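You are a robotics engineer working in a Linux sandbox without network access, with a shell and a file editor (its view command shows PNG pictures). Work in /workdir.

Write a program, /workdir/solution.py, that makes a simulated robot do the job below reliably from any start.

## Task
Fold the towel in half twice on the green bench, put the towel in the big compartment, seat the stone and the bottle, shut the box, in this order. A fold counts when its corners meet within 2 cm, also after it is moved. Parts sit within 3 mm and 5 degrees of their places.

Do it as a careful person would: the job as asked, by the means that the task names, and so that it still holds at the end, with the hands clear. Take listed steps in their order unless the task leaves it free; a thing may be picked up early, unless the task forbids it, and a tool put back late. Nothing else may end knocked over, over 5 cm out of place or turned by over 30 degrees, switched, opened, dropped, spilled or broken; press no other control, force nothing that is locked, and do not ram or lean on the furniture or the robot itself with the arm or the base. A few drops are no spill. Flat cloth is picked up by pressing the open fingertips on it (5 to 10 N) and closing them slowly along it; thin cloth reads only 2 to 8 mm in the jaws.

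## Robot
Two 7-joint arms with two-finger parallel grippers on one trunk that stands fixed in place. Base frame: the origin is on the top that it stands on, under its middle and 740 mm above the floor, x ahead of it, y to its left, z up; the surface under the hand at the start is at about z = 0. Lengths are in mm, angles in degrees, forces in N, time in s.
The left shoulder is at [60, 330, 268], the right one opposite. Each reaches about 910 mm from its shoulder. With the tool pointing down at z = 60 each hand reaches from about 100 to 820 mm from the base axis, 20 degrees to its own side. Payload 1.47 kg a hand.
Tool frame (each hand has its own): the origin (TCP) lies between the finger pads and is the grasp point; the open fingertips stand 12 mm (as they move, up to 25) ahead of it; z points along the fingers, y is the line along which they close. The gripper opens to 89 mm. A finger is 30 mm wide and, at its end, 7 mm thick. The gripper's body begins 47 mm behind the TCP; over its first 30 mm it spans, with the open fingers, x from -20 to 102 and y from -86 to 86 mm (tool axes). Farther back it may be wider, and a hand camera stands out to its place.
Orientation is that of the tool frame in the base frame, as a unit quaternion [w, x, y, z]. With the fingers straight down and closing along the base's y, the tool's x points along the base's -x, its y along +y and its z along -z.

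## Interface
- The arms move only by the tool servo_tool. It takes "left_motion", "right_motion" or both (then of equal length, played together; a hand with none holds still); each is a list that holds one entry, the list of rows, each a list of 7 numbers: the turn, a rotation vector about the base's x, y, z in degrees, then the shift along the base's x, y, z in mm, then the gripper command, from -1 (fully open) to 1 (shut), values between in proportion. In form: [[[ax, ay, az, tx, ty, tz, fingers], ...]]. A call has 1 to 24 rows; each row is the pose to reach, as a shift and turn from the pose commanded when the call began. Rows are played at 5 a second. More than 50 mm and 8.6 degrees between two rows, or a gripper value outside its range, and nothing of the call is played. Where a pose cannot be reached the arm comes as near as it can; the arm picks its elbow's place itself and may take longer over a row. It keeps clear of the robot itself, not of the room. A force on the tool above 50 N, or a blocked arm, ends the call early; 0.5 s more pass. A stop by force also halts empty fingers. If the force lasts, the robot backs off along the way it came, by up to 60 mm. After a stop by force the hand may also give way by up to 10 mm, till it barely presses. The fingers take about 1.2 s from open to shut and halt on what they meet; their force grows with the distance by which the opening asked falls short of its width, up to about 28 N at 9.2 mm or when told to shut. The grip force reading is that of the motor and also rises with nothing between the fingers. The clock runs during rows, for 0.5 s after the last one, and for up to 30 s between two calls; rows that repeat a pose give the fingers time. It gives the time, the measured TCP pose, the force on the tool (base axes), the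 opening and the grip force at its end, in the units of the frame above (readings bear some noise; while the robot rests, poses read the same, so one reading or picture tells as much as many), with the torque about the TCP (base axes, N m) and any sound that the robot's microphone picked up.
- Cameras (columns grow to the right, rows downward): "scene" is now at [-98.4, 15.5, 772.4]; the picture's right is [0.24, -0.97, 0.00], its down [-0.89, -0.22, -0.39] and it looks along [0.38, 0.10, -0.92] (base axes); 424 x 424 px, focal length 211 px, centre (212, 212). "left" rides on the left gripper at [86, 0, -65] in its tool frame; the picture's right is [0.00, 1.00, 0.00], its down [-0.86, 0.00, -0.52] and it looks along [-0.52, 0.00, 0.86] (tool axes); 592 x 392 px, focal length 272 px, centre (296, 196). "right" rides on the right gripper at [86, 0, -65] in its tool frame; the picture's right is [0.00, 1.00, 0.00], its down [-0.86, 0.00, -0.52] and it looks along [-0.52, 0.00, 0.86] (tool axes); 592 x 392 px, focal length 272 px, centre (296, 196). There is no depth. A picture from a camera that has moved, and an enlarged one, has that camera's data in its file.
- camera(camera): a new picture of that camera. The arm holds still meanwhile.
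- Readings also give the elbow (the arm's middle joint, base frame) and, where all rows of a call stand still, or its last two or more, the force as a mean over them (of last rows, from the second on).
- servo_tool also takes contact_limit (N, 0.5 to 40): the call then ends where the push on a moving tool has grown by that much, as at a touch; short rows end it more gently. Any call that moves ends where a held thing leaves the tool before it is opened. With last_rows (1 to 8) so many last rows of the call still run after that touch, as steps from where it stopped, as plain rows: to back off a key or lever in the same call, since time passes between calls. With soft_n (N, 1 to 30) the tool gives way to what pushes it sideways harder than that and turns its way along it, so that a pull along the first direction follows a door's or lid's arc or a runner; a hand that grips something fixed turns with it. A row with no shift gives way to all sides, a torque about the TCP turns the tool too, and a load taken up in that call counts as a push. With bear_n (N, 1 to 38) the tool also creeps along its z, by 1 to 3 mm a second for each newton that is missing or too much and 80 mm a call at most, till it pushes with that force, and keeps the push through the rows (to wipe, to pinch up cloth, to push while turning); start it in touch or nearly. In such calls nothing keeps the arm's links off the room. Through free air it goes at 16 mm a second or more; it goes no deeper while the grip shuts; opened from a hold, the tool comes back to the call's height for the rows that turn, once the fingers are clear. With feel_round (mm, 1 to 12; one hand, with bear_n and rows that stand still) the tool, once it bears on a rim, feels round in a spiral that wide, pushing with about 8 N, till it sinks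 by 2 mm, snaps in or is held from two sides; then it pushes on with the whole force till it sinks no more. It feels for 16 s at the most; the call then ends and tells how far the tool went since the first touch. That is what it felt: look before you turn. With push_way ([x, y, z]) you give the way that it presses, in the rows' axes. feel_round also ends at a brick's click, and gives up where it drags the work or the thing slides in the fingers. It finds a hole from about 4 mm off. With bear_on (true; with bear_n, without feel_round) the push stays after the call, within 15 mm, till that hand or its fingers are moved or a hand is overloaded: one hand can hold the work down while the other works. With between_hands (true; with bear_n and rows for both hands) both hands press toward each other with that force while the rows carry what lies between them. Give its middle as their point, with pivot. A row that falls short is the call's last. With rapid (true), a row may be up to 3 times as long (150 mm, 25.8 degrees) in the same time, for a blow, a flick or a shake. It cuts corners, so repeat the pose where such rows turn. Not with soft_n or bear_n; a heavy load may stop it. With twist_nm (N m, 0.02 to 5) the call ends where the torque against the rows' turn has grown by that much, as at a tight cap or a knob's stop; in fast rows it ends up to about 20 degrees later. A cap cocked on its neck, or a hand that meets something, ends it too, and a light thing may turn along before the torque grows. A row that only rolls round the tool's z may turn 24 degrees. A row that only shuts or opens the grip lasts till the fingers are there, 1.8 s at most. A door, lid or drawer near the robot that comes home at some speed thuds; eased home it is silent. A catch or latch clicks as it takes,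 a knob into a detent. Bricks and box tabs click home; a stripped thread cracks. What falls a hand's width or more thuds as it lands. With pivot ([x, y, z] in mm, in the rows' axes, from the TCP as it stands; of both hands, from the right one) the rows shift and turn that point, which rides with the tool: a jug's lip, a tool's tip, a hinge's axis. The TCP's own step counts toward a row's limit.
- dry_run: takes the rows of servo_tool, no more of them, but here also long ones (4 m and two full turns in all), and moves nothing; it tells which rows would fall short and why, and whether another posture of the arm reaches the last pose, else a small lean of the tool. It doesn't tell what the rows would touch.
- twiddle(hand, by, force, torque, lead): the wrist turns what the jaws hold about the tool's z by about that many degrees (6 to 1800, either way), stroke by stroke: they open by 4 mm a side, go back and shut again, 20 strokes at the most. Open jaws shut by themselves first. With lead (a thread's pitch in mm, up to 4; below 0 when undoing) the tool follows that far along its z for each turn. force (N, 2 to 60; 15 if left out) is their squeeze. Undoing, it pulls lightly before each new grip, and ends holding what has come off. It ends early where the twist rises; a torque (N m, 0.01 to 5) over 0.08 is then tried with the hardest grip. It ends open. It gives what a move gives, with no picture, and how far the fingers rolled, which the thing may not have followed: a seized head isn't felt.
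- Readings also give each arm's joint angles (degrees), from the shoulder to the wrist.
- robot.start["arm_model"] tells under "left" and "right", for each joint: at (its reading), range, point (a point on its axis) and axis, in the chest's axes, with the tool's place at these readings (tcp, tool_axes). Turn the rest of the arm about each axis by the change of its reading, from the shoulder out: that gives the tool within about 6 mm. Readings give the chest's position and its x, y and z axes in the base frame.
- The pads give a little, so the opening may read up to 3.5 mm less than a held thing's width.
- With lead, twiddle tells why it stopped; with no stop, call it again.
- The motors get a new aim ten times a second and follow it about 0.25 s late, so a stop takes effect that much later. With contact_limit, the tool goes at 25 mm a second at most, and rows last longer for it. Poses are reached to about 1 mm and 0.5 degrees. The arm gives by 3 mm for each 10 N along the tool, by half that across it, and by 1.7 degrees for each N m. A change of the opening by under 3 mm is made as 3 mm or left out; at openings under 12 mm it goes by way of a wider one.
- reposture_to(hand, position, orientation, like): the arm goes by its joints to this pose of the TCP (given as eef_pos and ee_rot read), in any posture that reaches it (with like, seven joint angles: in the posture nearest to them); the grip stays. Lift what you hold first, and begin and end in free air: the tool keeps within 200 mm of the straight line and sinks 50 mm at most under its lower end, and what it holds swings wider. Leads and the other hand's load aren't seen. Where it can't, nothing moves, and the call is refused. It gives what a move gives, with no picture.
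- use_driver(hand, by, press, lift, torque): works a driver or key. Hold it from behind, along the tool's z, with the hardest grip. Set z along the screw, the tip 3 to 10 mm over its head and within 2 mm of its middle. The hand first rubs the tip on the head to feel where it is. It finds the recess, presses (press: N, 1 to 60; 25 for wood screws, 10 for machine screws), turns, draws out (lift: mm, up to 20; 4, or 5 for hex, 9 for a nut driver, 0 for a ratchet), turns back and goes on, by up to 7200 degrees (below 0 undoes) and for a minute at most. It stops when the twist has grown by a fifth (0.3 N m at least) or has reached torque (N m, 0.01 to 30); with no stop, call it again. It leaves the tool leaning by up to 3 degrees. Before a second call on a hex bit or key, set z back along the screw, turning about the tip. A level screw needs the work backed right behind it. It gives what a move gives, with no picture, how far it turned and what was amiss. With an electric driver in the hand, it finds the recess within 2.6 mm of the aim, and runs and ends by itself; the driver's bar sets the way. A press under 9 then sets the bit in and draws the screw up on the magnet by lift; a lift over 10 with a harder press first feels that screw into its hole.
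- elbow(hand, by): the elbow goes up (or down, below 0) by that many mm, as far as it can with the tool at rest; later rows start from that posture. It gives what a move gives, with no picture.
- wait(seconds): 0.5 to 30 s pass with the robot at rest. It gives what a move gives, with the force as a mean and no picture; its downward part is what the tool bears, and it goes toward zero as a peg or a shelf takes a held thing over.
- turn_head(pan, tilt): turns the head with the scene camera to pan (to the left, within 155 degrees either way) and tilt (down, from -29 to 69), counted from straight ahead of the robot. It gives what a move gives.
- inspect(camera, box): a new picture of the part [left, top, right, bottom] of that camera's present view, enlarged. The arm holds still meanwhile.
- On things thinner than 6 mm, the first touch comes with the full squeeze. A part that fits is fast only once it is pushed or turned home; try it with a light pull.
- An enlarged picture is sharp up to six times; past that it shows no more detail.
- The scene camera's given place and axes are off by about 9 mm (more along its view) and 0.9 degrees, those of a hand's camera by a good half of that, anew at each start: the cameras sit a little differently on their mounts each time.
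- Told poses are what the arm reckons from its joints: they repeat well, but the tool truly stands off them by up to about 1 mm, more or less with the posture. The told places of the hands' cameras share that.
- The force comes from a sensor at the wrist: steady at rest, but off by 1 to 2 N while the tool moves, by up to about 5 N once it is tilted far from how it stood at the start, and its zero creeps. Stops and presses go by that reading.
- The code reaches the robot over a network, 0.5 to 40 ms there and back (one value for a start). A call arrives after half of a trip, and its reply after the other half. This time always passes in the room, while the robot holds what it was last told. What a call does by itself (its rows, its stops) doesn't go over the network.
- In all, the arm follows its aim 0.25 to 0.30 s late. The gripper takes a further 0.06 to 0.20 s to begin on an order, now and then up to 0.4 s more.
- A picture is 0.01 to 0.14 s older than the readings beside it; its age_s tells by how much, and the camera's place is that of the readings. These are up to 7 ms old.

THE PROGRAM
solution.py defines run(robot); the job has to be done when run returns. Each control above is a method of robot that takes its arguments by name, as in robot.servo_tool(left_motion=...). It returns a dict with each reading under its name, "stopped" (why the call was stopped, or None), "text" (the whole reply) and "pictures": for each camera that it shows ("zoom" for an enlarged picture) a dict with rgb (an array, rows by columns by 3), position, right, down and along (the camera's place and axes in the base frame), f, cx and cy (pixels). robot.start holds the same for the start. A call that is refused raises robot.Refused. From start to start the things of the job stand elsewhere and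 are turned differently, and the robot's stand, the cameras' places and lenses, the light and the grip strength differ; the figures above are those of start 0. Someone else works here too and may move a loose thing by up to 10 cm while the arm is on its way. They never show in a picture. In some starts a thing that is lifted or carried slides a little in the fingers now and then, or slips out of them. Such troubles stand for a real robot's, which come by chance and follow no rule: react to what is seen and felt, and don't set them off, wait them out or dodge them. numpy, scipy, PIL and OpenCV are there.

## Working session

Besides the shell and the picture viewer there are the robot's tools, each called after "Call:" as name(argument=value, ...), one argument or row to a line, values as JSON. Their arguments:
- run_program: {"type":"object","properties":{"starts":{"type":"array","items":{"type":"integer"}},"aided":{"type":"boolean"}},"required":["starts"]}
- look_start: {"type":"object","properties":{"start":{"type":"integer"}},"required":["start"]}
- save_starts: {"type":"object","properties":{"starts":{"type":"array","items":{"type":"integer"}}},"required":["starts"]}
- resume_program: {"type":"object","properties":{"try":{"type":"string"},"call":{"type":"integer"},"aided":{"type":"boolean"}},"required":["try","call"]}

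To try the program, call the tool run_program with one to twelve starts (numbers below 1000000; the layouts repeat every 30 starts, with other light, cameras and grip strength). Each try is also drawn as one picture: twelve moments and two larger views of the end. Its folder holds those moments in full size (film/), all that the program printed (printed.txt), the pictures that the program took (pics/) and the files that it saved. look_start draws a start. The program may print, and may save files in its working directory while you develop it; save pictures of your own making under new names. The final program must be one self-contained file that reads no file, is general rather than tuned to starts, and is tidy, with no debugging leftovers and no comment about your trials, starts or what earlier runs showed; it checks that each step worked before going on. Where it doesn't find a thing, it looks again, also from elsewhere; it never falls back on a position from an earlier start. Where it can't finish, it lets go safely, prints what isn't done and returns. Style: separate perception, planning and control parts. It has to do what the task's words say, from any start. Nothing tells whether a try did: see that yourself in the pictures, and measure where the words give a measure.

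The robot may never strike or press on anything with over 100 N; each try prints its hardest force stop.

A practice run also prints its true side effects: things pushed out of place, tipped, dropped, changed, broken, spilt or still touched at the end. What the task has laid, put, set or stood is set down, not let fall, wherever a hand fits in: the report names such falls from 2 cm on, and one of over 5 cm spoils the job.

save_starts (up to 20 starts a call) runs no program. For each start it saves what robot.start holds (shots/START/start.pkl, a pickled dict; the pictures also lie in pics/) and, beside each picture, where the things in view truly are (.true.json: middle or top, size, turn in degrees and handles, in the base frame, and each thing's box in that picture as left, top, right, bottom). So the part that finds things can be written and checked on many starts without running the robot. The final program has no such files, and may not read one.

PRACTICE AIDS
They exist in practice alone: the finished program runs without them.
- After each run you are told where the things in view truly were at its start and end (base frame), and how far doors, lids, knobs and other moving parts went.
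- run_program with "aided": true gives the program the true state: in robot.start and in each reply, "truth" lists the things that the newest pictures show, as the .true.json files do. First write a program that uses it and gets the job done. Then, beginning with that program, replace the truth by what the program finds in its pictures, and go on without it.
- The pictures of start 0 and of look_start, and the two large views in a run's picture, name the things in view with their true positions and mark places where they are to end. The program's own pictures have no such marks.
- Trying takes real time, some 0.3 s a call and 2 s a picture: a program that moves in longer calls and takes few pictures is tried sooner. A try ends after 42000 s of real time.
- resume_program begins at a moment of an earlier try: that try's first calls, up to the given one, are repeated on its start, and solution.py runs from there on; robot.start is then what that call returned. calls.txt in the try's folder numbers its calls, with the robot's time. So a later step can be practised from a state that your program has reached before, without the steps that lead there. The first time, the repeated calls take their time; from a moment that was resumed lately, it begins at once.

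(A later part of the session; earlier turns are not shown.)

```bash
cd /workdir; cat src/f_route.py | sed -n 1,75p; cat > dev/t71.py <<'E'
from off import *
import glob
p=sorted(glob.glob('/workdir/runs/224_start24/s*.pkl'))[0]; d=pickle.load(open(p,'rb')); room,things=room_of(p[14:])
for j in ([98.1,17.2,-13.7,130.4,27.3,48.1,123.8],[102.3,17.1,-17.3,131.4,28.3,47.3,123.1]):
    j=np.array(j); tool=arm_chain('right',j)[2]
    for o in (3,30,58): print(o, arm_margin('right',j,room,o), [things_gap(tool,gripper_points(o),[f]).round() for f in FEET])
E
cd dev; python3 t71.py; grep -n "FEET" ../src/*.py | head -3
```

```text
@dataclass
class Room:
    """What the arms have to keep clear of: walls as (point, inward normal), named prisms, refused (hand, joints)."""
    bench: Rect
    walls: list
    prisms: dict
    refused: list = field(default_factory=list)

    def without(self, *names):
        return replace(self, prisms={name: prism for name, prism in self.prisms.items() if name not in names})

    def with_open_box(self, wall=BOX_WALL):
        """The same room with the four walls of the box, made so thick on their outside, in place of its whole body."""
        if "box" not in self.prisms:
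            return self
        box = self.prisms["box"]
        length, width = np.array(box.size) + 2 * (wall - BOX_WALL)
        sides = [((end * (length - wall) / 2, 0), (wall, width)) for end in (-1, 1)]
        sides += [((0, end * (width - wall) / 2), (length, wall)) for end in (-1, 1)]
        walls = {index: Rect(box.outward(middle), box.yaw, size, box.height) for index, (middle, size) in enumerate(sides)}
        return replace(self, prisms={**self.without("box").prisms, **walls})

    def with_flat_towel(self):
        """The same room for fingers that may brush the towel."""
        return replace(self, prisms={name: replace(prism, height=0.0) if name == "towel" else prism for name, prism in self.prisms.items()})

    def around(self, thing):
        """The room as the fingers find it beside a thing: without that thing and what it lies on."""
        room = self.without(thing.name)
        prisms = dict((room.with_open_box(50.0) if room.prisms["box"].distance(thing.centre) < 0 else room).prisms)
        if "lid" in prisms:
            prisms["knob"] = disc(prisms["lid"].centre, 20.0, KNOB[:, 2].max())
        return replace(self, prisms={name: prism for name, prism in prisms.items() if prism.distance(thing.centre) > 0})

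    def inland(self, points):
        """How far a thing can roll from these points before it leaves the bench or is deep in a nook of the robot."""
        return reduce(np.minimum, (nook.distance(points) + 50 for nook in NOOKS), -self.bench.distance(points))

    def clearance(self, points):
        """How far points on the bench lie from its edge and from all that stands on it."""
        return reduce(np.minimum, (prism.distance(points) for prism in [*self.prisms.values(), *FEET]), -self.bench.distance(points))


def posture_gap(hand, joints, room, other_joints, opening=FULL_OPENING, load=None):
    """Least distance of a travelling arm from everything; `load` has points of a held thing, in tool axes."""
    tool = arm_chain(hand, joints)[2]
    prisms = [*room.prisms.values(), *FEET, disc((0, 0), 2000.0, HULLS["box"][:, 2].max())]
    gaps = [room_gap(hand, joints, room.walls), things_gap(tool, gripper_points(opening), prisms),
            arms_gap({hand: joints, other(hand): other_joints})]
    if load is not None:
        walls = [Rect(point - 500 * normal, heading(normal), (1000, 4000), 2000.0) for point, normal in room.walls]
        gaps.append(things_gap(tool, load, prisms + walls + [disc((-30, 0), 50, 500)]))
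        points = tool.point[..., None, :] + load[::2] @ np.swapaxes(tool.axes, -1, -2)
        for arm, posture, last in ((hand, joints, 3), (other(hand), other_joints, 6)):
            distances = norm(points[..., None, :] - arm_spheres(arm, posture)[..., None, SPHERE_JOINTS <= last, :])
            gaps.append((distances - SPHERE_RADII[SPHERE_JOINTS <= last]).min((-1, -2)))
    return np.min(gaps, axis=0)


def posture_margin(hand, joints, room, opening=FULL_OPENING):
    """How far a posture is from those that the robot cannot or will not take beside the resting other arm."""
    spheres = arm_spheres(hand, joints)[..., WRIST_SPHERES, :]
    margins = [3 * (joint_slack(joints) - 3), reach_slack(joints), room_gap(hand, joints, room.walls) - 13,
               things_gap(arm_chain(hand, joints)[2], gripper_points(opening), FEET[2:4]) - 21,
               arms_gap({hand: joints, other(hand): resting_posture(other(hand))}) - 32, 3 * (joints[..., 5] - 6)]
    for prism in [*room.prisms.values(), disc((0, 0), 2000.0)]:
        gaps = np.maximum(prism.distance(spheres), spheres[..., 2] - prism.height) - SPHERE_RADII[WRIST_SPHERES]
        margins.append(3 * gaps.min(-1))
    margins += [3 * (np.abs(joints - posture).max(-1) - 12) for arm, posture in room.refused if arm == hand]
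    return np.nan_to_num(np.min(margins, axis=0), nan=-99.0)


def tucked_posture(hand, swing, radius, height, wrist):
3 15.437789922727362 [np.float64(137.0), np.float64(261.0), np.float64(150.0), np.float64(274.0), np.float64(200.0), np.float64(317.0), np.float64(9.0)]
30 9.088312005145987 [np.float64(137.0), np.float64(261.0), np.float64(150.0), np.float64(274.0), np.float64(200.0), np.float64(317.0), np.float64(3.0)]
58 -13.56399616098858 [np.float64(137.0), np.float64(261.0), np.float64(150.0), np.float64(274.0), np.float64(200.0), np.float64(317.0), np.float64(-5.0)]
3 11.685883101031607 [np.float64(140.0), np.float64(257.0), np.float64(153.0), np.float64(270.0), np.float64(202.0), np.float64(313.0), np.float64(5.0)]
30 -4.1974137059197645 [np.float64(140.0), np.float64(257.0), np.float64(153.0), np.float64(270.0), np.float64(202.0), np.float64(313.0), np.float64(-1.0)]
58 -26.32386797683958 [np.float64(140.0), np.float64(257.0), np.float64(153.0), np.float64(270.0), np.float64(202.0), np.float64(313.0), np.float64(-9.0)]
../src/a_head.py:216:FEET = [disc((x, side * 330), radius, height) for x, radius, height in ((60, 63, 14), (60, 50, 268), (-15, 25, 60))
../src/c_edges.py:74:    bodies += [(standing(foot.centre, 0), drum(foot.rim, 0, 8)) for foot in FEET[:2]]
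../src/f_route.py:43:        return reduce(np.minimum, (prism.distance(points) for prism in [*self.prisms.values(), *FEET]), -self.bench.distance(points))
```

```bash
cd /workdir; sed -n 1,50p src/a_head.py; cd dev; python3 - <<'E'
from ed import sub
sub('g_strokes','for key in ((stroke.way[-1][0] - stroke.release[1], 45.0), *stroke.way[::-1]):','for key in ((stroke.way[-1][0] - stroke.release[1], 10.0 if stroke is SPREAD else 45.0), *stroke.way[::-1]):')
sub('g_strokes','''        tilts, opening = (TILTS, 3.0) if height > 50 else ({"spread": TILTS[:3], "halve": (20.0, 5.0), "stow": (0.0, -5.0, 15.0, -15.0)}[stroke.kind], 30.0)
''','''        low_tilts = {"spread": TILTS[:3], "halve": (20.0, 5.0), "stow": (0.0, -5.0, 15.0, -15.0)}[stroke.kind]
        tilts, opening = (TILTS, 3.0) if height > 50 else (low_tilts, max(stroke.release[0], 30.0))
''')
sub('g_strokes','''    def _lane(self, edges, depths):''','''    def mistrust(self, course):
        """Makes it cost more to work where a course did on which an arm was blocked."""
        for part in filter(None, (course, course.sequel)):
            if (part.stroke, part.stance) in self.stations:
                frames, costs, _ = self.stations[part.stroke, part.stance]
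                costs[norm(frames[:, :2] - part.station[:2]) < 60] += 8.0
            if part.stroke.scooped:
                berths, _, costs = self.berths[part.stroke]
                costs[:, norm(berths[:, :2] - part.brink[:2]) < 90] += 8.0

    def _lane(self, edges, depths):''')
sub('h_control','''                raise Trouble(stopped or "out of reach")''','''                raise Trouble(stopped) if stopped and hitch else Blocked(stopped or "out of reach")''')
sub('j_folder','''            self.failed_bites = []
        finally:''','''            self.failed_bites = []
        except Blocked:
            self.planner.mistrust(course)
            raise
        finally:''')
E
```

```text
"""Fold the towel twice, pack the cleaning kit and shut its box.

Lengths are in mm and angles in degrees, in the robot's base frame, unless a name says otherwise.
The file has four parts: perception (pictures to poses), planning (poses to motions),
control (motions to robot calls) and the job, which ties them together step by step.
"""
import contextlib
import copy
import itertools
import re
from dataclasses import dataclass, field, replace
from functools import cached_property, partial, reduce

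import cv2
import numpy as np
from scipy import ndimage
from scipy.optimize import least_squares, minimize
from scipy.spatial.transform import Rotation
from scipy.stats import siegelslopes

HANDS = ("left", "right")
SIDES = {"left": 1, "right": -1}
UP = np.array([0.0, 0.0, 1.0])
FULL_OPENING = 89.0


class Trouble(Exception):
    """A step did not work out; the caller may look again and retry."""


SETBACKS = (Trouble, ValueError, IndexError, cv2.error)  # the last three come from fits to a picture that shows too little


# ======================================================================================
# Geometry shared by all parts
# ======================================================================================

def other(hand):
    return HANDS[hand == "left"]


def unit(vector):
    vector = np.asarray(vector, float)
    return vector / np.maximum(np.linalg.norm(vector, axis=-1, keepdims=True), 1e-9)


def norm(vector):
    return np.linalg.norm(vector, axis=-1)
```

```bash
cd /workdir/dev; python3 - <<'E'
from ed import sub
sub('a_head','''    """A step did not work out; the caller may look again and retry."""

''','''    """A step did not work out; the caller may look again and retry."""


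class Blocked(Trouble):
    """An arm did not get through its move."""

''')
E
cd ..; python3 dev/build.py; cat > dev/t72.py <<'E'
from off import *
import glob,time
for r in (24,20,23,27):
    p=sorted(glob.glob(f'/workdir/runs/224_start{r}/s*.pkl'))[0]; d=pickle.load(open(p,'rb')); room,things=room_of(p[14:])
    pl=StrokePlanner(room,things['box'],d['edges'])
    print(r,[len(pl._workable(SPREAD,st)[0]) for st in SPREAD.stances])
    c=pl.spreading('left',np.array([385.,0,480]),{}); pl.mistrust(c); c2=pl.spreading('left',np.array([385.,0,480]),{}); print(c.station,c2.station, pl.spreading('right',np.array([385.,0,480]),{}).station)
E
cd dev; time python3 t72.py; cd ..; sed -i 's/^LIMIT = .*/LIMIT = 2700/' dev/e93.py; sh dev/b.sh dev/cloth.py dev/e93.py; python3 dev/chk.py
```

```text
24 [684, 694, 731, 766, 451, 479, 560, 604]
[374.  88. 255.] [ 352. -132.   90.] [374.  88. 255.]
20 [13, 12, 112, 129, 20, 14, 20, 25]
[ 440. -264.  150.] [ 440. -264.  150.] [ 440. -506.  105.]
23 [2, 15, 142, 160, 12, 10, 31, 23]
[  44. -110.  345.] [  44. -110.  345.] [ 440. -506.  105.]
27 [2, 11, 90, 108, 12, 3, 16, 18]
Traceback (most recent call last):
  File "/workdir/dev/t72.py", line 7, in <module>
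    c=pl.spreading('left',np.array([385.,0,480]),{}); pl.mistrust(c); c2=pl.spreading('left',np.array([385.,0,480]),{}); print(c.station,c2.station, pl.spreading('right',np.array([385.,0,480]),{}).station)
                                                      ~~~~~~~~~~~^^^
  File "/workdir/dev/lib.py", line 1879, in mistrust
    for part in filter(None, (course, course.sequel)):
                                      ^^^^^^^^^^^^^
AttributeError: 'NoneType' object has no attribute 'sequel'

real	0m12.472s
user	0m12.512s
sys	0m0.156s
```

```bash
cd /workdir/dev; python3 - <<'E'
from ed import sub, between
between('g_strokes','''    def spreading(self, hand, top, loose):''','''    def _course(self''','''    def spreading(self, hand, top, loose):
        """The best course that lays down a towel which hangs from a hand near `top`, or None."""
        def courses(stance):
            way = stance[0].side * SIDES[hand]
            for turned, tilt in itertools.product((0.0, -45.0, 45.0), (20.0, 0.0, 40.0, -20.0)):
                state = np.array([[*top[:2], 90.0 * (1 + way) + turned, 420.0, way * tilt]])
                joints = postures_at(stance, state)
                if arm_margin(hand, joints[hand], self.room, 3.0) > 0:
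                    yield self.onward(SPREAD, stance, [state], joints, loose, dread=20.0)

        firsts = [next(filter(None, courses(stance)), None) for stance in SPREAD.stances if stance[0].hand == hand]
        return min(filter(None, firsts), key=lambda course: course.cost + course.stance[0].lean, default=None)

''')
E
cd ..; python3 dev/build.py; cat > dev/t72.py <<'E'
from off import *
import glob,time
for r in (24,20,23,27,21,25,26,29):
    p=sorted(glob.glob(f'/workdir/runs/224_start{r}/s*.pkl'))[-1]; d=pickle.load(open(p,'rb')); room,things=room_of(p[14:])
    pl=StrokePlanner(room,things['box'],d['edges']); loose={n:things[n].prism for n in SEATS if n in things}; t=time.time()
    for h in HANDS:
        c=pl.spreading(h,np.array([385.,0,480]),loose); print(r, c and (c.stance,c.station,round(c.cost)), round(time.time()-t,1))
E
cd dev; time python3 t72.py
```

```text
24 ((Jaw(hand='left', side=1, lean=0.0),), array([396.,  66., 165.]), 3) 27.0
24 ((Jaw(hand='right', side=1, lean=0.0),), array([ 440.,  286., -150.]), 8) 28.5
20 ((Jaw(hand='left', side=-1, lean=0.0),), array([ 418., -286.,  150.]), 10) 1.9
20 ((Jaw(hand='right', side=-1, lean=0.0),), array([ 440., -176.,  180.]), 7) 26.3
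23 ((Jaw(hand='left', side=-1, lean=0.0),), array([ 440., -286.,  150.]), 107) 1.5
23 ((Jaw(hand='right', side=-1, lean=0.0),), array([ 440., -154.,  180.]), 4) 23.1
27 ((Jaw(hand='left', side=-1, lean=0.0),), array([ 418., -286.,  150.]), 15) 4.4
27 ((Jaw(hand='right', side=-1, lean=0.0),), array([ 418., -286.,  150.]), 15) 10.5
21 ((Jaw(hand='left', side=1, lean=0.0),), array([ 352., -110.,  120.]), 6) 28.4
21 ((Jaw(hand='right', side=-1, lean=0.0),), array([330., 132., 225.]), 4) 52.4
25 ((Jaw(hand='left', side=1, lean=0.0),), array([110., -22., 315.]), 24) 2.0
25 ((Jaw(hand='right', side=-1, lean=0.0),), array([ 396., -330.,  135.]), 8) 11.3
26 ((Jaw(hand='left', side=1, lean=0.0),), array([132.,   0., 315.]), 7) 1.9
26 ((Jaw(hand='right', side=-1, lean=0.0),), array([ 418., -286.,  135.]), 10) 21.6
29 ((Jaw(hand='left', side=-1, lean=0.0),), array([418., -22., 105.]), 3) 4.5
29 ((Jaw(hand='right', side=-1, lean=0.0),), array([440., -44., 120.]), 3) 6.1
real	3m0.570s
user	2m59.890s
sys	0m0.308s
```

```bash
cd /workdir/dev; python3 - <<'E'
from ed import sub, between
between('g_strokes','''    def spreading(self, hand, top, loose):''','''    def _course(self''','''    def spreading(self, hand, top, loose):
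        """A course that lays down a towel which hangs from a hand near `top`, or None."""
        def course_from(way, turned, tilt):
            stance, state = (Jaw(hand, way * SIDES[hand]),), np.array([[*top[:2], 90.0 * (1 + way) + turned, 420.0, way * tilt]])
            joints = postures_at(stance, state)
            return arm_margin(hand, joints[hand], self.room, 3.0) > 0 and self.onward(SPREAD, stance, [state], joints, loose, dread=20.0)

        for start in itertools.product((0.0, -45.0, 45.0), (20.0, 0.0, 40.0, -20.0)):
            if courses := [course for way in (1, -1) if (course := course_from(way, *start))]:
                return min(courses, key=lambda course: course.cost)
        return None

''')
E
cd ..; python3 dev/build.py; sed -i 's/(24,20,23,27,21,25,26,29)/(24,23,27)/' dev/t72.py; cd dev; time timeout 60 python3 t72.py; cd ..;  sh dev/b.sh dev/cloth.py dev/e93.py; python3 dev/chk.py
```

```text
24 ((Jaw(hand='left', side=-1, lean=0.0),), array([352.,  22.,  75.]), 21) 3.9
24 ((Jaw(hand='right', side=1, lean=0.0),), array([ 440.,  286., -150.]), 8) 4.8
23 ((Jaw(hand='left', side=-1, lean=0.0),), array([ 440., -286.,  150.]), 107) 1.2
23 ((Jaw(hand='right', side=1, lean=0.0),), array([418., -88., -90.]), 305) 3.3
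27 ((Jaw(hand='left', side=-1, lean=0.0),), array([ 418., -286.,  150.]), 15) 1.2
27 ((Jaw(hand='right', side=-1, lean=0.0),), array([ 418., -286.,  150.]), 15) 3.5
real	0m12.357s
user	0m12.128s
sys	0m0.165s
```

```bash
cd /workdir/dev; python3 - <<'E'
from ed import sub, between
sub('g_strokes','''        for start in itertools.product((0.0, -45.0, 45.0), (20.0, 0.0, 40.0, -20.0)):
            if courses := [course for way in (1, -1) if (course := course_from(way, *start))]:
                return min(courses, key=lambda course: course.cost)
        return None
''','''        best = None
        for course in filter(None, itertools.starmap(course_from, itertools.product((20.0, 0.0, 40.0, -20.0), (0.0, -45.0, 45.0), (1, -1)))):
            best = course if best is None or course.cost < best.cost else best
            if best.cost < 60:
                break
        return best
''')
sub('g_strokes','def course_from(way, turned, tilt):','def course_from(tilt, turned, way):')
E
cd ..; python3 dev/build.py; sed -i 's/(24,23,27)/(23,)/' dev/t72.py; cd dev; time timeout 60 python3 t72.py; cd ..;  sh dev/b.sh dev/cloth.py dev/e93.py; python3 dev/chk.py
```

```text
23 ((Jaw(hand='left', side=-1, lean=0.0),), array([ 440., -286.,  150.]), 107) 3.3
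23 ((Jaw(hand='right', side=-1, lean=0.0),), array([ 440., -154.,  180.]), 4) 16.5
real	0m17.320s
user	0m17.122s
sys	0m0.092s
```

Call:
run_program(
  starts=[412,414,418,421,423,427,429,431,434,438],
  aided=true,
)

```text
start 412: the program ran to its end; ended at 1361 s after 817 calls; force stops 0; side effects: none; picture: runs/225_start412/film.png
truly, at the start (base frame, mm): towel middle [278.0, -277.0, 19.0], its own corners [[294.0, -270.0, 1.0], [310.0, -207.0, 19.0], [319.0, -240.0, 30.0], [246.0, -376.0, 1.0]], 22% lying open; green bench top [158.0, -229.0, 0.0], turned 88.0 degrees; big compartment top [240.0, 37.0, 6.0], turned -51.0 degrees; cleaning kit box middle [264.0, 57.0, 31.0], turned -51.0 degrees; oilstone middle [415.0, -192.0, 13.0], turned 100.0 degrees; dropper bottle middle [451.0, -282.0, 23.0], turned -4.0 degrees; kit box lid middle [254.0, -577.0, 20.0], turned 39.0 degrees
truly, at the end (base frame, mm): towel middle [236.0, 42.0, 15.0], its own corners [[334.0, 16.0, 7.0], [331.0, 17.0, 9.0], [334.0, 27.0, 13.0], [325.0, 15.0, 20.0]], 23% lying open; green bench top [158.0, -229.0, 0.0], turned 88.0 degrees; big compartment top [241.0, 37.0, 6.0], turned -51.0 degrees; cleaning kit box middle [264.0, 56.0, 31.0], turned -51.0 degrees; oilstone middle [356.0, 84.0, 21.0], turned -50.0 degrees; dropper bottle middle [303.0, 152.0, 31.0], turned -53.0 degrees; kit box lid middle [266.0, 56.0, 76.0], turned -51.0 degrees; blue plug middle [452.0, 723.0, 7.0], turned 178.0 degrees
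shift*2|spread|shift|!corner of T was not caught|!there is no room to lay T |spread|shift*4|spread|shift|halve|5|rL35/0|flip|18~3.84|r35/0|stow|16~4.41|in16|stone|bottle|lid|17|45|min

start 414: the program ran to its end; ended at 1185 s after 648 calls; force stops 0; side effects: none; picture: runs/225_start414/film.png
truly, at the start (base frame, mm): towel middle [278.0, 194.0, 16.0], its own corners [[304.0, 187.0, 1.0], [350.0, 227.0, 14.0], [340.0, 217.0, 15.0], [173.0, 157.0, 1.0]], 28% lying open; green bench top [180.0, 173.0, 0.0], turned 83.0 degrees; big compartment top [311.0, 517.0, 6.0], turned 76.0 degrees; cleaning kit box middle [280.0, 525.0, 31.0], turned 76.0 degrees; oilstone middle [394.0, 19.0, 13.0], turned 101.0 degrees; dropper bottle middle [341.0, -384.0, 23.0], turned -58.0 degrees; kit box lid middle [213.0, -147.0, 20.0], turned 94.0 degrees
truly, at the end (base frame, mm): towel middle [330.0, -226.0, 3.0], its own corners [[403.0, -369.0, 15.0], [399.0, -71.0, 6.0], [417.0, -81.0, 1.0], [384.0, -365.0, 9.0]], 51% lying open; green bench top [180.0, 173.0, 0.0], turned 83.0 degrees; big compartment top [311.0, 517.0, 6.0], turned 76.0 degrees; cleaning kit box middle [280.0, 525.0, 31.0], turned 76.0 degrees; oilstone middle [480.0, 629.0, 13.0], turned -31.0 degrees; dropper bottle middle [304.0, 334.0, 23.0], turned 167.0 degrees; kit box lid middle [24.0, 630.0, 20.0], turned 169.0 degrees
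spread*5|!stone is not in fingers|!T is not in fingers|halve|58|spread|!out of reach|spread|halve|21|298|47|min

start 418: the program ran to its end; ended at 848 s after 519 calls; force stops 0; side effects: none; picture: runs/225_start418/film.png
truly, at the start (base frame, mm): towel middle [126.0, -90.0, 16.0], its own corners [[108.0, -99.0, 1.0], [107.0, -163.0, 3.0], [78.0, -126.0, 25.0], [173.0, 28.0, 1.0]], 27% lying open; green bench top [256.0, -39.0, 0.0], turned -93.0 degrees; big compartment top [322.0, -353.0, 6.0], turned 105.0 degrees; cleaning kit box middle [293.0, -361.0, 31.0], turned 105.0 degrees; oilstone middle [29.0, 122.0, 13.0], turned 65.0 degrees; dropper bottle middle [210.0, 126.0, 23.0], turned -133.0 degrees; kit box lid middle [308.0, 345.0, 20.0], turned -141.0 degrees
truly, at the end (base frame, mm): towel middle [311.0, -354.0, 11.0], its own corners [[376.0, -282.0, 12.0], [377.0, -271.0, 7.0], [377.0, -273.0, 9.0], [376.0, -278.0, 10.0]], 26% lying open; green bench top [256.0, -39.0, 0.0], turned -93.0 degrees; big compartment top [322.0, -353.0, 6.0], turned 105.0 degrees; cleaning kit box middle [293.0, -361.0, 31.0], turned 105.0 degrees; oilstone middle [198.0, -349.0, 21.0], turned 105.0 degrees; kit box lid middle [293.0, -361.0, 76.0], turned -74.0 degrees
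!out of reach|!stopped in row 12 (left ha|!stopped in row 13 (right h|!arm did not reach its post*2|halve|4|shift|l46/-40|flip|13~3.80|shift|lL46/0|stow|12~4.50|in12|stone|bottle|lid|12|26|min

start 421: the program ran to its end; ended at 813 s after 479 calls; force stops 0; side effects: none; picture: runs/225_start421/film.png
truly, at the start (base frame, mm): towel middle [238.0, -217.0, 16.0], its own corners [[220.0, -220.0, 1.0], [170.0, -253.0, 15.0], [188.0, -258.0, 22.0], [314.0, -128.0, 1.0]], 28% lying open; green bench top [283.0, -219.0, 0.0], turned -91.0 degrees; cleaning kit box middle [173.0, -586.0, 31.0], turned -38.0 degrees; oilstone middle [55.0, -127.0, 13.0], turned 38.0 degrees; kit box lid middle [391.0, 21.0, 20.0], turned 170.0 degrees
truly, at the end (base frame, mm): towel middle [158.0, -603.0, 11.0], its own corners [[148.0, -700.0, 7.0], [161.0, -703.0, 13.0], [160.0, -706.0, 9.0], [165.0, -708.0, 7.0]], 27% lying open; green bench top [283.0, -219.0, 0.0], turned -91.0 degrees; cleaning kit box middle [173.0, -583.0, 31.0], turned -38.0 degrees; oilstone middle [258.0, -538.0, 21.0], turned -38.0 degrees; dropper bottle middle [190.0, -482.0, 31.0], turned 94.0 degrees; kit box lid middle [174.0, -583.0, 76.0], turned 142.0 degrees
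halve|5|l46/-40|flip|7~4.10|shift|r46/0|stow|18~4.49|in18|stone|bottle|lid|19|26|min

start 423: the program ran to its end; ended at 1209 s after 737 calls; force stops 0; side effects: none; picture: runs/225_start423/film.png
truly, at the start (base frame, mm): towel middle [317.0, -187.0, 16.0], its own corners [[339.0, -185.0, 1.0], [356.0, -121.0, 7.0], [337.0, -122.0, 7.0], [261.0, -284.0, 1.0]], 29% lying open; green bench top [196.0, -212.0, 0.0], turned 95.0 degrees; big compartment top [252.0, 51.0, 6.0], turned -15.0 degrees; cleaning kit box middle [260.0, 81.0, 31.0], turned -15.0 degrees; oilstone middle [355.0, -324.0, 13.0], turned -89.0 degrees; dropper bottle middle [453.0, -502.0, 23.0], turned -139.0 degrees; kit box lid middle [170.0, -620.0, 20.0], turned -135.0 degrees
truly, at the end (base frame, mm): towel middle [413.0, -195.0, 9.0], its own corners [[478.0, -245.0, 1.0], [445.0, -141.0, 1.0], [341.0, -219.0, 1.0], [363.0, -373.0, 4.0]], 58% lying open; green bench top [196.0, -212.0, 0.0], turned 95.0 degrees; big compartment top [252.0, 51.0, 6.0], turned -15.0 degrees; cleaning kit box middle [260.0, 81.0, 31.0], turned -15.0 degrees; oilstone middle [435.0, -610.0, 13.0], turned -179.0 degrees; dropper bottle middle [475.0, -676.0, 23.0], turned -49.0 degrees; kit box lid middle [170.0, -620.0, 20.0], turned -135.0 degrees; blue plug middle [372.0, 768.0, 7.0], turned -175.0 degrees
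shift|halve|4|shift|!outline of T is not that o|spread|halve|8|shift|!outline of T is not that o|spread|halve|10|shift*2|rL35/0|flip|21~3.70|shift|r35/0|stow|20~2.59|spread|246|46|min

start 427: the program ran to its end; ended at 766 s after 462 calls; force stops 0; side effects: none; picture: runs/225_start427/film.png
truly, at the start (base frame, mm): towel middle [245.0, 151.0, 14.0], its own corners [[224.0, 144.0, 1.0], [199.0, 108.0, 24.0], [198.0, 90.0, 19.0], [312.0, 257.0, 1.0]], 29% lying open; green bench top [304.0, 104.0, 0.0], turned -94.0 degrees; big compartment top [284.0, -271.0, 6.0], turned -39.0 degrees; cleaning kit box middle [303.0, -247.0, 31.0], turned -39.0 degrees; oilstone middle [70.0, 151.0, 13.0], turned 37.0 degrees; kit box lid middle [407.0, 464.0, 20.0], turned -141.0 degrees
truly, at the end (base frame, mm): towel middle [277.0, -260.0, 11.0], its own corners [[370.0, -280.0, 13.0], [380.0, -265.0, 7.0], [379.0, -269.0, 8.0], [379.0, -273.0, 8.0]], 26% lying open; green bench top [304.0, 104.0, 0.0], turned -94.0 degrees; cleaning kit box middle [303.0, -247.0, 31.0], turned -39.0 degrees; kit box lid middle [303.0, -247.0, 76.0], turned 141.0 degrees; red plug middle [64.0, -849.0, 7.0], turned -4.0 degrees
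!lid is not in fingers|halve|6|l46/-20|flip|15~3.91|shift|lL46/0|stow|19~3.98|in19|stone|bottle|lid|19|25|min

start 429: the program ran to its end; ended at 1247 s after 729 calls; force stops 0; side effects: none; picture: runs/225_start429/film.png
truly, at the start (base frame, mm): towel middle [295.0, -204.0, 19.0], its own corners [[319.0, -198.0, 1.0], [331.0, -134.0, 28.0], [317.0, -149.0, 35.0], [276.0, -322.0, 1.0]], 28% lying open; green bench top [158.0, -168.0, 0.0], turned 96.0 degrees; big compartment top [235.0, 107.0, 6.0], turned -118.0 degrees; cleaning kit box middle [263.0, 93.0, 31.0], turned -118.0 degrees; oilstone middle [426.0, -408.0, 13.0], turned 169.0 degrees; dropper bottle middle [289.0, -273.0, 23.0], turned 132.0 degrees; kit box lid middle [243.0, -575.0, 20.0], turned 97.0 degrees
truly, at the end (base frame, mm): towel middle [364.0, -308.0, 4.0], its own corners [[429.0, -151.0, 4.0], [422.0, -156.0, 1.0], [436.0, -453.0, 4.0], [450.0, -451.0, 1.0]], 50% lying open; green bench top [158.0, -168.0, 0.0], turned 96.0 degrees; big compartment top [235.0, 107.0, 6.0], turned -118.0 degrees; cleaning kit box middle [263.0, 93.0, 31.0], turned -118.0 degrees; oilstone middle [469.0, -665.0, 13.0], turned -10.0 degrees; dropper bottle middle [100.0, -117.0, 23.0], turned -138.0 degrees; kit box lid middle [131.0, -614.0, 20.0], turned 97.0 degrees
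spread|halve|19|spread|shift*5|spread|!T is not in fingers|spread|!T is not in fingers*2|!hem of T stands across fin|halve|14|302|46|min

start 431: the program ran to its end; ended at 973 s after 569 calls; force stops 0; side effects: none; picture: runs/225_start431/film.png
truly, at the start (base frame, mm): towel middle [198.0, -188.0, 17.0], its own corners [[172.0, -194.0, 1.0], [156.0, -264.0, 21.0], [151.0, -234.0, 22.0], [273.0, -93.0, 1.0]], 25% lying open; green bench top [269.0, -220.0, 0.0], turned -92.0 degrees; big compartment top [273.0, -584.0, 6.0], turned 26.0 degrees; cleaning kit box middle [259.0, -557.0, 31.0], turned 26.0 degrees; oilstone middle [17.0, -143.0, 13.0], turned -98.0 degrees; dropper bottle middle [27.0, 167.0, 23.0], turned 43.0 degrees; kit box lid middle [225.0, 62.0, 20.0], turned 89.0 degrees
truly, at the end (base frame, mm): towel middle [266.0, -582.0, 10.0], its own corners [[234.0, -679.0, 11.0], [237.0, -680.0, 11.0], [229.0, -672.0, 8.0], [233.0, -680.0, 9.0]], 26% lying open; green bench top [269.0, -220.0, 0.0], turned -92.0 degrees; cleaning kit box middle [251.0, -560.0, 31.0], turned 27.0 degrees; kit box lid middle [250.0, -559.0, 76.0], turned 27.0 degrees
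halve|8|!stopped in row 5 (right ha|!stopped in row 7 (right ha|!stopped in row 18 (right h|l46/-40|flip|7~4.21|shift|!box is not where it was|r46/0|stow|11~3.89|in11|stone|bottle|lid|12|30|min

start 434: the program ran to its end; ended at 1315 s after 751 calls; force stops 0; side effects: none; picture: runs/225_start434/film.png
truly, at the start (base frame, mm): towel middle [204.0, -149.0, 18.0], its own corners [[186.0, -159.0, 1.0], [185.0, -228.0, 18.0], [191.0, -217.0, 14.0], [250.0, -73.0, 1.0]], 24% lying open; green bench top [298.0, -143.0, 0.0], turned -89.0 degrees; big compartment top [345.0, -383.0, 6.0], turned 142.0 degrees; cleaning kit box middle [326.0, -407.0, 31.0], turned 142.0 degrees; oilstone middle [75.0, -78.0, 13.0], turned 0.0 degrees; dropper bottle middle [310.0, 62.0, 23.0], turned 34.0 degrees; kit box lid middle [362.0, 231.0, 20.0], turned 87.0 degrees
truly, at the end (base frame, mm): towel middle [353.0, -376.0, 16.0], its own corners [[314.0, -287.0, 14.0], [319.0, -282.0, 7.0], [329.0, -285.0, 9.0], [324.0, -302.0, 28.0]], 22% lying open; green bench top [298.0, -143.0, 0.0], turned -89.0 degrees; big compartment top [344.0, -382.0, 6.0], turned 142.0 degrees; cleaning kit box middle [325.0, -407.0, 31.0], turned 142.0 degrees; oilstone middle [88.0, -617.0, 13.0], turned -135.0 degrees; dropper bottle middle [187.0, -651.0, 23.0], turned -178.0 degrees; kit box lid middle [481.0, -573.0, 20.0], turned 147.0 degrees
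spread*5|halve|17|l46/-40|flip|11~2.74|spread|halve|9|l46/-40|flip|23~4.07|shift|l46/15|stow|29~2.88|29|50|min

start 438: the program ran to its end; ended at 1288 s after 756 calls; force stops 0; side effects: none; picture: runs/225_start438/film.png
truly, at the start (base frame, mm): towel middle [288.0, -200.0, 16.0], its own corners [[313.0, -198.0, 1.0], [343.0, -189.0, 24.0], [335.0, -154.0, 21.0], [227.0, -262.0, 1.0]], 25% lying open; green bench top [186.0, -147.0, 0.0], turned 95.0 degrees; big compartment top [186.0, 105.0, 6.0], turned -83.0 degrees; cleaning kit box middle [217.0, 109.0, 31.0], turned -83.0 degrees; oilstone middle [432.0, -174.0, 13.0], turned -177.0 degrees; dropper bottle middle [425.0, -412.0, 23.0], turned -4.0 degrees; kit box lid middle [289.0, -551.0, 20.0], turned -171.0 degrees
truly, at the end (base frame, mm): towel middle [358.0, -340.0, 7.0], its own corners [[415.0, -445.0, 9.0], [371.0, -258.0, 28.0], [288.0, -160.0, 1.0], [468.0, -341.0, 31.0]], 46% lying open; green bench top [186.0, -147.0, 0.0], turned 95.0 degrees; big compartment top [181.0, 119.0, 6.0], turned -79.0 degrees; cleaning kit box middle [211.0, 124.0, 31.0], turned -79.0 degrees; oilstone middle [512.0, -616.0, 13.0], turned -89.0 degrees; dropper bottle middle [506.0, -346.0, 14.0], turned -70.0 degrees; kit box lid middle [147.0, -620.0, 20.0], turned -81.0 degrees
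spread|shift|!hem of T stands across fin|halve|20|spread|!T is not where it was|shift|!hem of T is caught in fing|!second corner of T was not*2|spread*2|!stopped in row 3 (right ha|!stopped in row 7 (right ha|!stopped in row 5 (right ha*2|!stopped in row 3 (right ha|spread|!T is not in fingers|spread|312|46|min
```

```bash
cd /workdir; for s in 414 429; do echo == $s; grep -a -v "seen spread\|SLID\|high\|box again" runs/225_start$s/log.txt | sed 's/Jaw(hand=//g; s/lean=//g; s/side=//g; s/np.float64//g; s/array//g' | cut -c1-190; done
```

```text
== 414
[53 71s] TOWEL seen  top 54 [[304,187,1],[350,227,14],[340,217,15],[173,157,1]] 49 191
[53 71s] COURSE spread ('right', -1, 0.0),) 114.55 [[297.0, 153.0, 270.0]] [440. 330. 225.]
[84 137s] COURSE spread ('right', -1, 0.0),) 128.78 [[402.0, 226.0, 103.0]] [440. 330. 225.]
[116 205s] COURSE spread ('right', -1, 0.0),) 123.66 [[265.0, 144.0, 8.0]] [440. 330. 225.]
[174 319s] COURSE spread ('right', -1, 0.0),) 138.66 [[282.0, 113.0, 59.0]] [440. 330. 225.]
[207 380s] COURSE spread ('right', -1, 0.0),) 134.55 [[346.0, 262.0, 270.0]] [440. 330. 225.]
[251 482s] TROUBLE the stone is not in the fingers
[331 618s] COURSE pinch ('left', -1, 0.0),) 101.48 [[390.0, 196.0, 13.0]] [ 396. -220.  180.]
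[336 626s] TOWEL pinch [-0.4  3. ] 94 -1 top 55 [[2,88,8],[4,-12,10],[-46,-4,4],[-35,99,1]] 50 119
[342 637s] TROUBLE the towel is not in the fingers
[359 658s] COURSE pinch ('left', -1, 0.0),) 123.38 [[400.0, 194.0, 22.0]] [ 396. -220.  180.]
[363 667s] TOWEL pinch [0.3 2. ] 92 -1 top 55 [[8,90,9],[5,-16,4],[-47,-2,2],[-28,109,1]] 53 129
[379 712s] clamp right 2.9
[388 731s] clamp right 2.9
[397 749s] clamp right 2.3
[404 769s] entered 5.2
[424 790s] ran snag -11:20 -4:19 2:18 7:20 14:21 22:19 28:19 34:18
[425 792s] clamp left 1.6
[425 792s] HALVE ('right', -1, 50.0), 'left', 1, 10.0)) [ 396. -220.  180.] 10.0
[429 799s] SPAN 259.5 [1.4 2.  2.4]
[434 809s] resting [None, (([  -5. , -125.1]), 85, (0.96))]
[434 809s] TOWEL resting top 139 [[2,-121,9],[160,-127,135],[163,107,133],[18,161,1]] 203 348
[439 820s] resting [None, (([  -3.4, -123.5]), 87, (0.99))]
[439 820s] TOWEL resting top 138 [[1,-120,7],[160,-126,135],[163,107,132],[18,163,1]] 204 349
[444 830s] resting [None, (([  -4.2, -123.6]), 86, (0.99))]
[444 830s] TOWEL resting top 138 [[0,-120,7],[160,-126,135],[163,107,132],[18,164,1]] 205 350
[447 832s] resting [None, (([  -4.4, -123.3]), 87, (0.96))]
[447 832s] TOWEL resting top 117 [[0,-120,7],[104,-126,115],[105,107,112],[18,164,1]] 152 323
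[449 836s] TOWEL down top 35 [[-1,-121,5],[14,-126,32],[9,108,29],[8,164,1]] 63 292
[452 841s] TOWEL halved top 26 [[-1,-121,1],[-4,-122,3],[-22,115,12],[7,164,1]] 58 286
[468 860s] TOWEL seen halve top 26 [[397,-99,1],[400,-98,3],[418,-335,12],[389,-384,1]] 58 286
[470 862s] COURSE spread ('right', -1, 0.0),) 4.55 [[371.0, -121.0, 270.0]] [ 352. -110.   90.]
[518 948s] TEXT right hand out of reach, row 6 (row 6: the arm would meet the other arm; short by 5.0 mm and 1.0 degrees) [ 55.  -30.8   0.1 140.1  -0.   70.7   0.1] [ 69.3  12.5   2.7 114.6
[518 950s] TROUBLE out of reach
[525 960s] COURSE spread ('right', -1, 0.0),) 116.97 [[315.0, 67.0, 5.0]] [352.  88. 255.]
[545 1005s] TEXT right hand out of reach, row 1 [ 54.9 -30.8   0.1 140.1  -0.   70.7   0.1] [  81.5   19.3  -28.2  108.5   11.6   55.1 -117.1]
[556 1018s] COURSE pinch ('left', -1, 0.0),) 56.55 [[306.0, -208.0, 42.0]] [ 396. -220.  180.]
[562 1034s] TOWEL pinch [1.6 2. ] 93 0 top 27 [[-48,-2,1],[29,173,1],[261,126,1],[65,8,13]] 169 335
[578 1071s] clamp right 1.6
[587 1099s] entered 4.4
[603 1115s] ran -11:16(0.87 57 26) -8:17 -4:18 1:15 3:15 5:17 9:21 17:24
[604 1117s] clamp left 2.0
[604 1117s] HALVE ('right', -1, 50.0), 'left', 1, 10.0)) [ 396. -220.  180.] 10.0
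[609 1125s] SPAN 262.0 [0.2 0.2 1.  1.4]
[614 1135s] resting [None, (([ -13.8, -144. ]), 85, (0.96))]
[614 1135s] TOWEL resting top 138 [[160,138,138],[159,-154,126],[-15,-140,1],[21,144,14]] 215 356
[619 1146s] resting [None, (([ -14.5, -144.3]), 86, (0.93))]
[619 1146s] TOWEL resting top 137 [[160,138,137],[159,-154,126],[-16,-141,1],[20,144,14]] 215 357
[624 1156s] resting [None, (([ -14.7, -144.7]), 85, (0.95))]
[624 1156s] TOWEL resting top 136 [[160,139,136],[159,-153,126],[-16,-141,1],[20,144,14]] 215 357
[627 1158s] resting [None, (([ -15. , -145.3]), 86, (0.89))]
[627 1158s] TOWEL resting top 116 [[102,139,116],[107,-154,107],[-16,-141,1],[20,144,14]] 163 325
[629 1162s] TOWEL down top 33 [[11,138,32],[18,-153,29],[-22,-139,1],[16,147,11]] 51 301
[632 1166s] TOWEL halved top 16 [[-7,149,15],[-3,-149,6],[-21,-139,1],[12,145,9]] 21 298
[648 1184s] TOWEL seen halve top 16 [[403,-369,15],[399,-71,6],[417,-81,1],[384,-365,9]] 21 298
[648 1184s] TOWEL end top 16 [[403,-369,15],[399,-71,6],[417,-81,1],[384,-365,9]] 21 298
== 429
[68 96s] TOWEL seen  top 67 [[319,-198,1],[331,-134,28],[317,-149,35],[276,-322,1]] 60 198
[68 96s] COURSE spread ('left', -1, 0.0),) 117.23 [[285.0, -145.0, 315.0]] [   0. -132.  360.]
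[143 246s] COURSE pinch ('left', -1, 0.0),) 6.87 [[324.0, -129.0, -126.0]] [ 418. -286.  180.]
[149 256s] TOWEL pinch [-2.   0.5] 88 0 top 30 [[-48,3,2],[102,-161,12],[192,-287,27],[178,-136,1]] 153 376
[167 300s] clamp right 1.9
[175 322s] entered 5.5
[191 338s] ran -11:15(0.89 71 23) -9:18 -4:18 1:18 6:19 12:19 18:18 23:19
[192 340s] clamp left 2.4
[192 340s] HALVE ('right', -1, 50.0), 'left', 1, 10.0)) [ 418. -286.  180.] 21.51
[196 347s] SPAN 259.5 [0.8 1.  2.4]
[201 356s] resting [None, (([  18.9, -161.9]), 97, (0.49))]
[201 356s] TOWEL resting top 134 [[160,146,134],[162,-136,118],[21,-160,1],[161,-148,122]] 185 361
[206 366s] resting [None, None]
[206 366s] TOWEL resting top 134 [[160,146,134],[162,-136,118],[7,-151,2],[162,-148,123]] 194 359
[211 375s] resting [None, None]
[211 375s] TOWEL resting top 133 [[160,146,133],[162,-136,118],[5,-149,3],[161,-148,122]] 195 358
[214 377s] resting [None, (([  -2., -158.]), 63, (0.43))]
[214 377s] TOWEL resting top 113 [[102,146,113],[107,-136,97],[5,-149,3],[106,-148,102]] 139 329
[216 381s] TOWEL down top 31 [[11,146,29],[20,-135,20],[-10,-153,2],[18,-146,26]] 38 301
[219 386s] TOWEL halved top 19 [[2,156,1],[8,-131,9],[-13,-151,1],[-3,-141,13]] 19 307
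[235 407s] TOWEL seen halve top 19 [[416,-442,1],[410,-155,9],[431,-135,1],[421,-145,13]] 19 307
[298 510s] COURSE spread ('right', 1, 0.0),) 5.35 [[370.0, -163.0, 315.0]] [ 374. -132.  270.]
[327 556s] COURSE shift ('left', -1, 0.0),) 7.5 [[328.0, -286.0, -23.0]] [ 351.7 -285.9   -2.2]
[353 601s] COURSE shift ('left', -1, 0.0),) 12.62 [[331.0, -277.0, -15.0]] [ 354.9 -276.9   -2.2]
[379 642s] COURSE shift ('left', -1, 0.0),) 12.42 [[346.0, -273.0, -9.0]] [ 345.9 -248.8   -2.2]
[405 684s] COURSE shift ('left', -1, 0.0),) 7.14 [[349.0, -253.0, -1.0]] [ 348.8 -276.8   15.8]
[431 727s] COURSE shift ('left', -1, 0.0),) 6.67 [[340.0, -270.0, 5.0]] [ 340.  -246.3   15.8]
[457 767s] COURSE spread ('right', 1, 0.0),) 111.21 [[426.0, -362.0, 150.0]] [ 374. -132.  270.]
[486 822s] COURSE pinch ('left', -1, 0.0),) 84.42 [[435.0, -139.0, -78.0]] [ 418. -308.  180.]
[492 837s] TOWEL pinch [0.2 0.3] 87 -0 top 32 [[110,-89,1],[211,-177,3],[216,-84,1],[-47,2,1]] 106 314
[510 880s] clamp right 1.9
[518 910s] entered 5.3
[534 926s] ran -11:35(0.85 70 22) 7:44 25:44 43:34 61:26 74:23 84:19 90:14
[535 928s] clamp left 1.9
[535 928s] HALVE ('right', -1, 50.0), 'left', 1, 10.0)) [ 418. -308.  180.] 4.56
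[547 944s] SPAN 279.5 [0.5 0.5 0.7 0.5 0.4 0.6 0.6 0.6 0.6 0.8 1.9]
[552 953s] resting [(([-18.9, 130.3]), 96, (0.62)), (([  -7.6, -175.6]), 86, (0.95))]
[552 953s] TOWEL resting top 134 [[-15,129,1],[-3,-172,9],[162,-158,134],[166,132,108]] 210 362
[555 955s] resting [(([ -0.5, 152.9]), 89, (0.73)), (([   1. , -153.2]), 87, (0.99))]
[555 955s] TOWEL resting top 112 [[4,152,1],[4,-150,9],[102,-158,112],[108,132,87]] 143 344
[556 957s] TROUBLE the towel is not in the fingers
[576 982s] COURSE spread ('right', 1, 0.0),) 120.25 [[417.0, -368.0, -177.0]] [ 374. -132.  -90.]
[605 1035s] COURSE pinch ('left', 1, 0.0),) 69.87 [[401.0, -249.0, 185.0]] [ 418. -308.  180.]
[611 1048s] TOWEL pinch [3. 5.] 92 6 top 44 [[-56,-143,1],[50,41,1],[62,34,1],[-33,-137,30]] 38 213
[622 1066s] STOP servo_tool stopped in row 9 (left hand): the held thing left the tool
[622 1068s] TROUBLE the towel is not in the fingers
[622 1068s] TROUBLE the towel is not in the fingers
[639 1088s] COURSE pinch ('left', -1, 0.0),) 102.28 [[353.0, -219.0, 136.0]] [ 418. -308.  180.]
[645 1100s] TOWEL pinch [ 0.6 -1.7] 91 -2 top 72 [[67,-44,1],[46,-90,1],[53,-55,1],[-44,-6,15]] 36 124
[662 1143s] clamp right 1.7
[670 1164s] entered jam 10.8
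[670 1164s] TROUBLE the hem of the towel stands across the fingers
[677 1181s] entered 5.3
[688 1191s] STOP servo_tool stopped in row 3 (left hand): the held thing left the tool
[694 1198s] ran -11:25(0.78 70 23) 1:27 15:23 25:21 33:21 41:22 50:23 60:23
[695 1199s] clamp left 1.9
[695 1199s] HALVE ('right', -1, 50.0), 'left', 1, 10.0)) [ 418. -308.  180.] 4.56
[700 1207s] SPAN 262.0 [0.6 0.8 1.2 3. ]
[705 1216s] resting [(([-12.1, 145. ]), 96, (0.82)), (([  -8.2, -151.7]), 97, (0.73))]
[705 1216s] TOWEL resting top 138 [[160,-153,137],[-4,-151,1],[-8,144,5],[160,148,130]] 213 366
[708 1219s] resting [(([  1.2, 148.5]), 95, (0.87)), (([   0.3, -149.4]), 95, (0.81))]
[708 1219s] TOWEL resting top 118 [[107,-153,117],[5,-148,1],[4,147,5],[101,148,108]] 155 337
[710 1223s] TOWEL down top 39 [[16,-152,39],[4,-147,1],[-7,149,4],[13,148,25]] 40 304
[713 1227s] TOWEL halved top 17 [[-3,-153,4],[4,-148,1],[-7,149,4],[-21,147,1]] 14 302
[729 1246s] folded? [ 5.  11.9] 0.99
[729 1246s] TOWEL seen halve top 17 [[-3,-153,4],[4,-148,1],[-7,149,4],[-21,147,1]] 14 302
[729 1246s] TOWEL end top 17 [[429,-151,4],[422,-156,1],[436,-453,4],[450,-451,1]] 14 302
```

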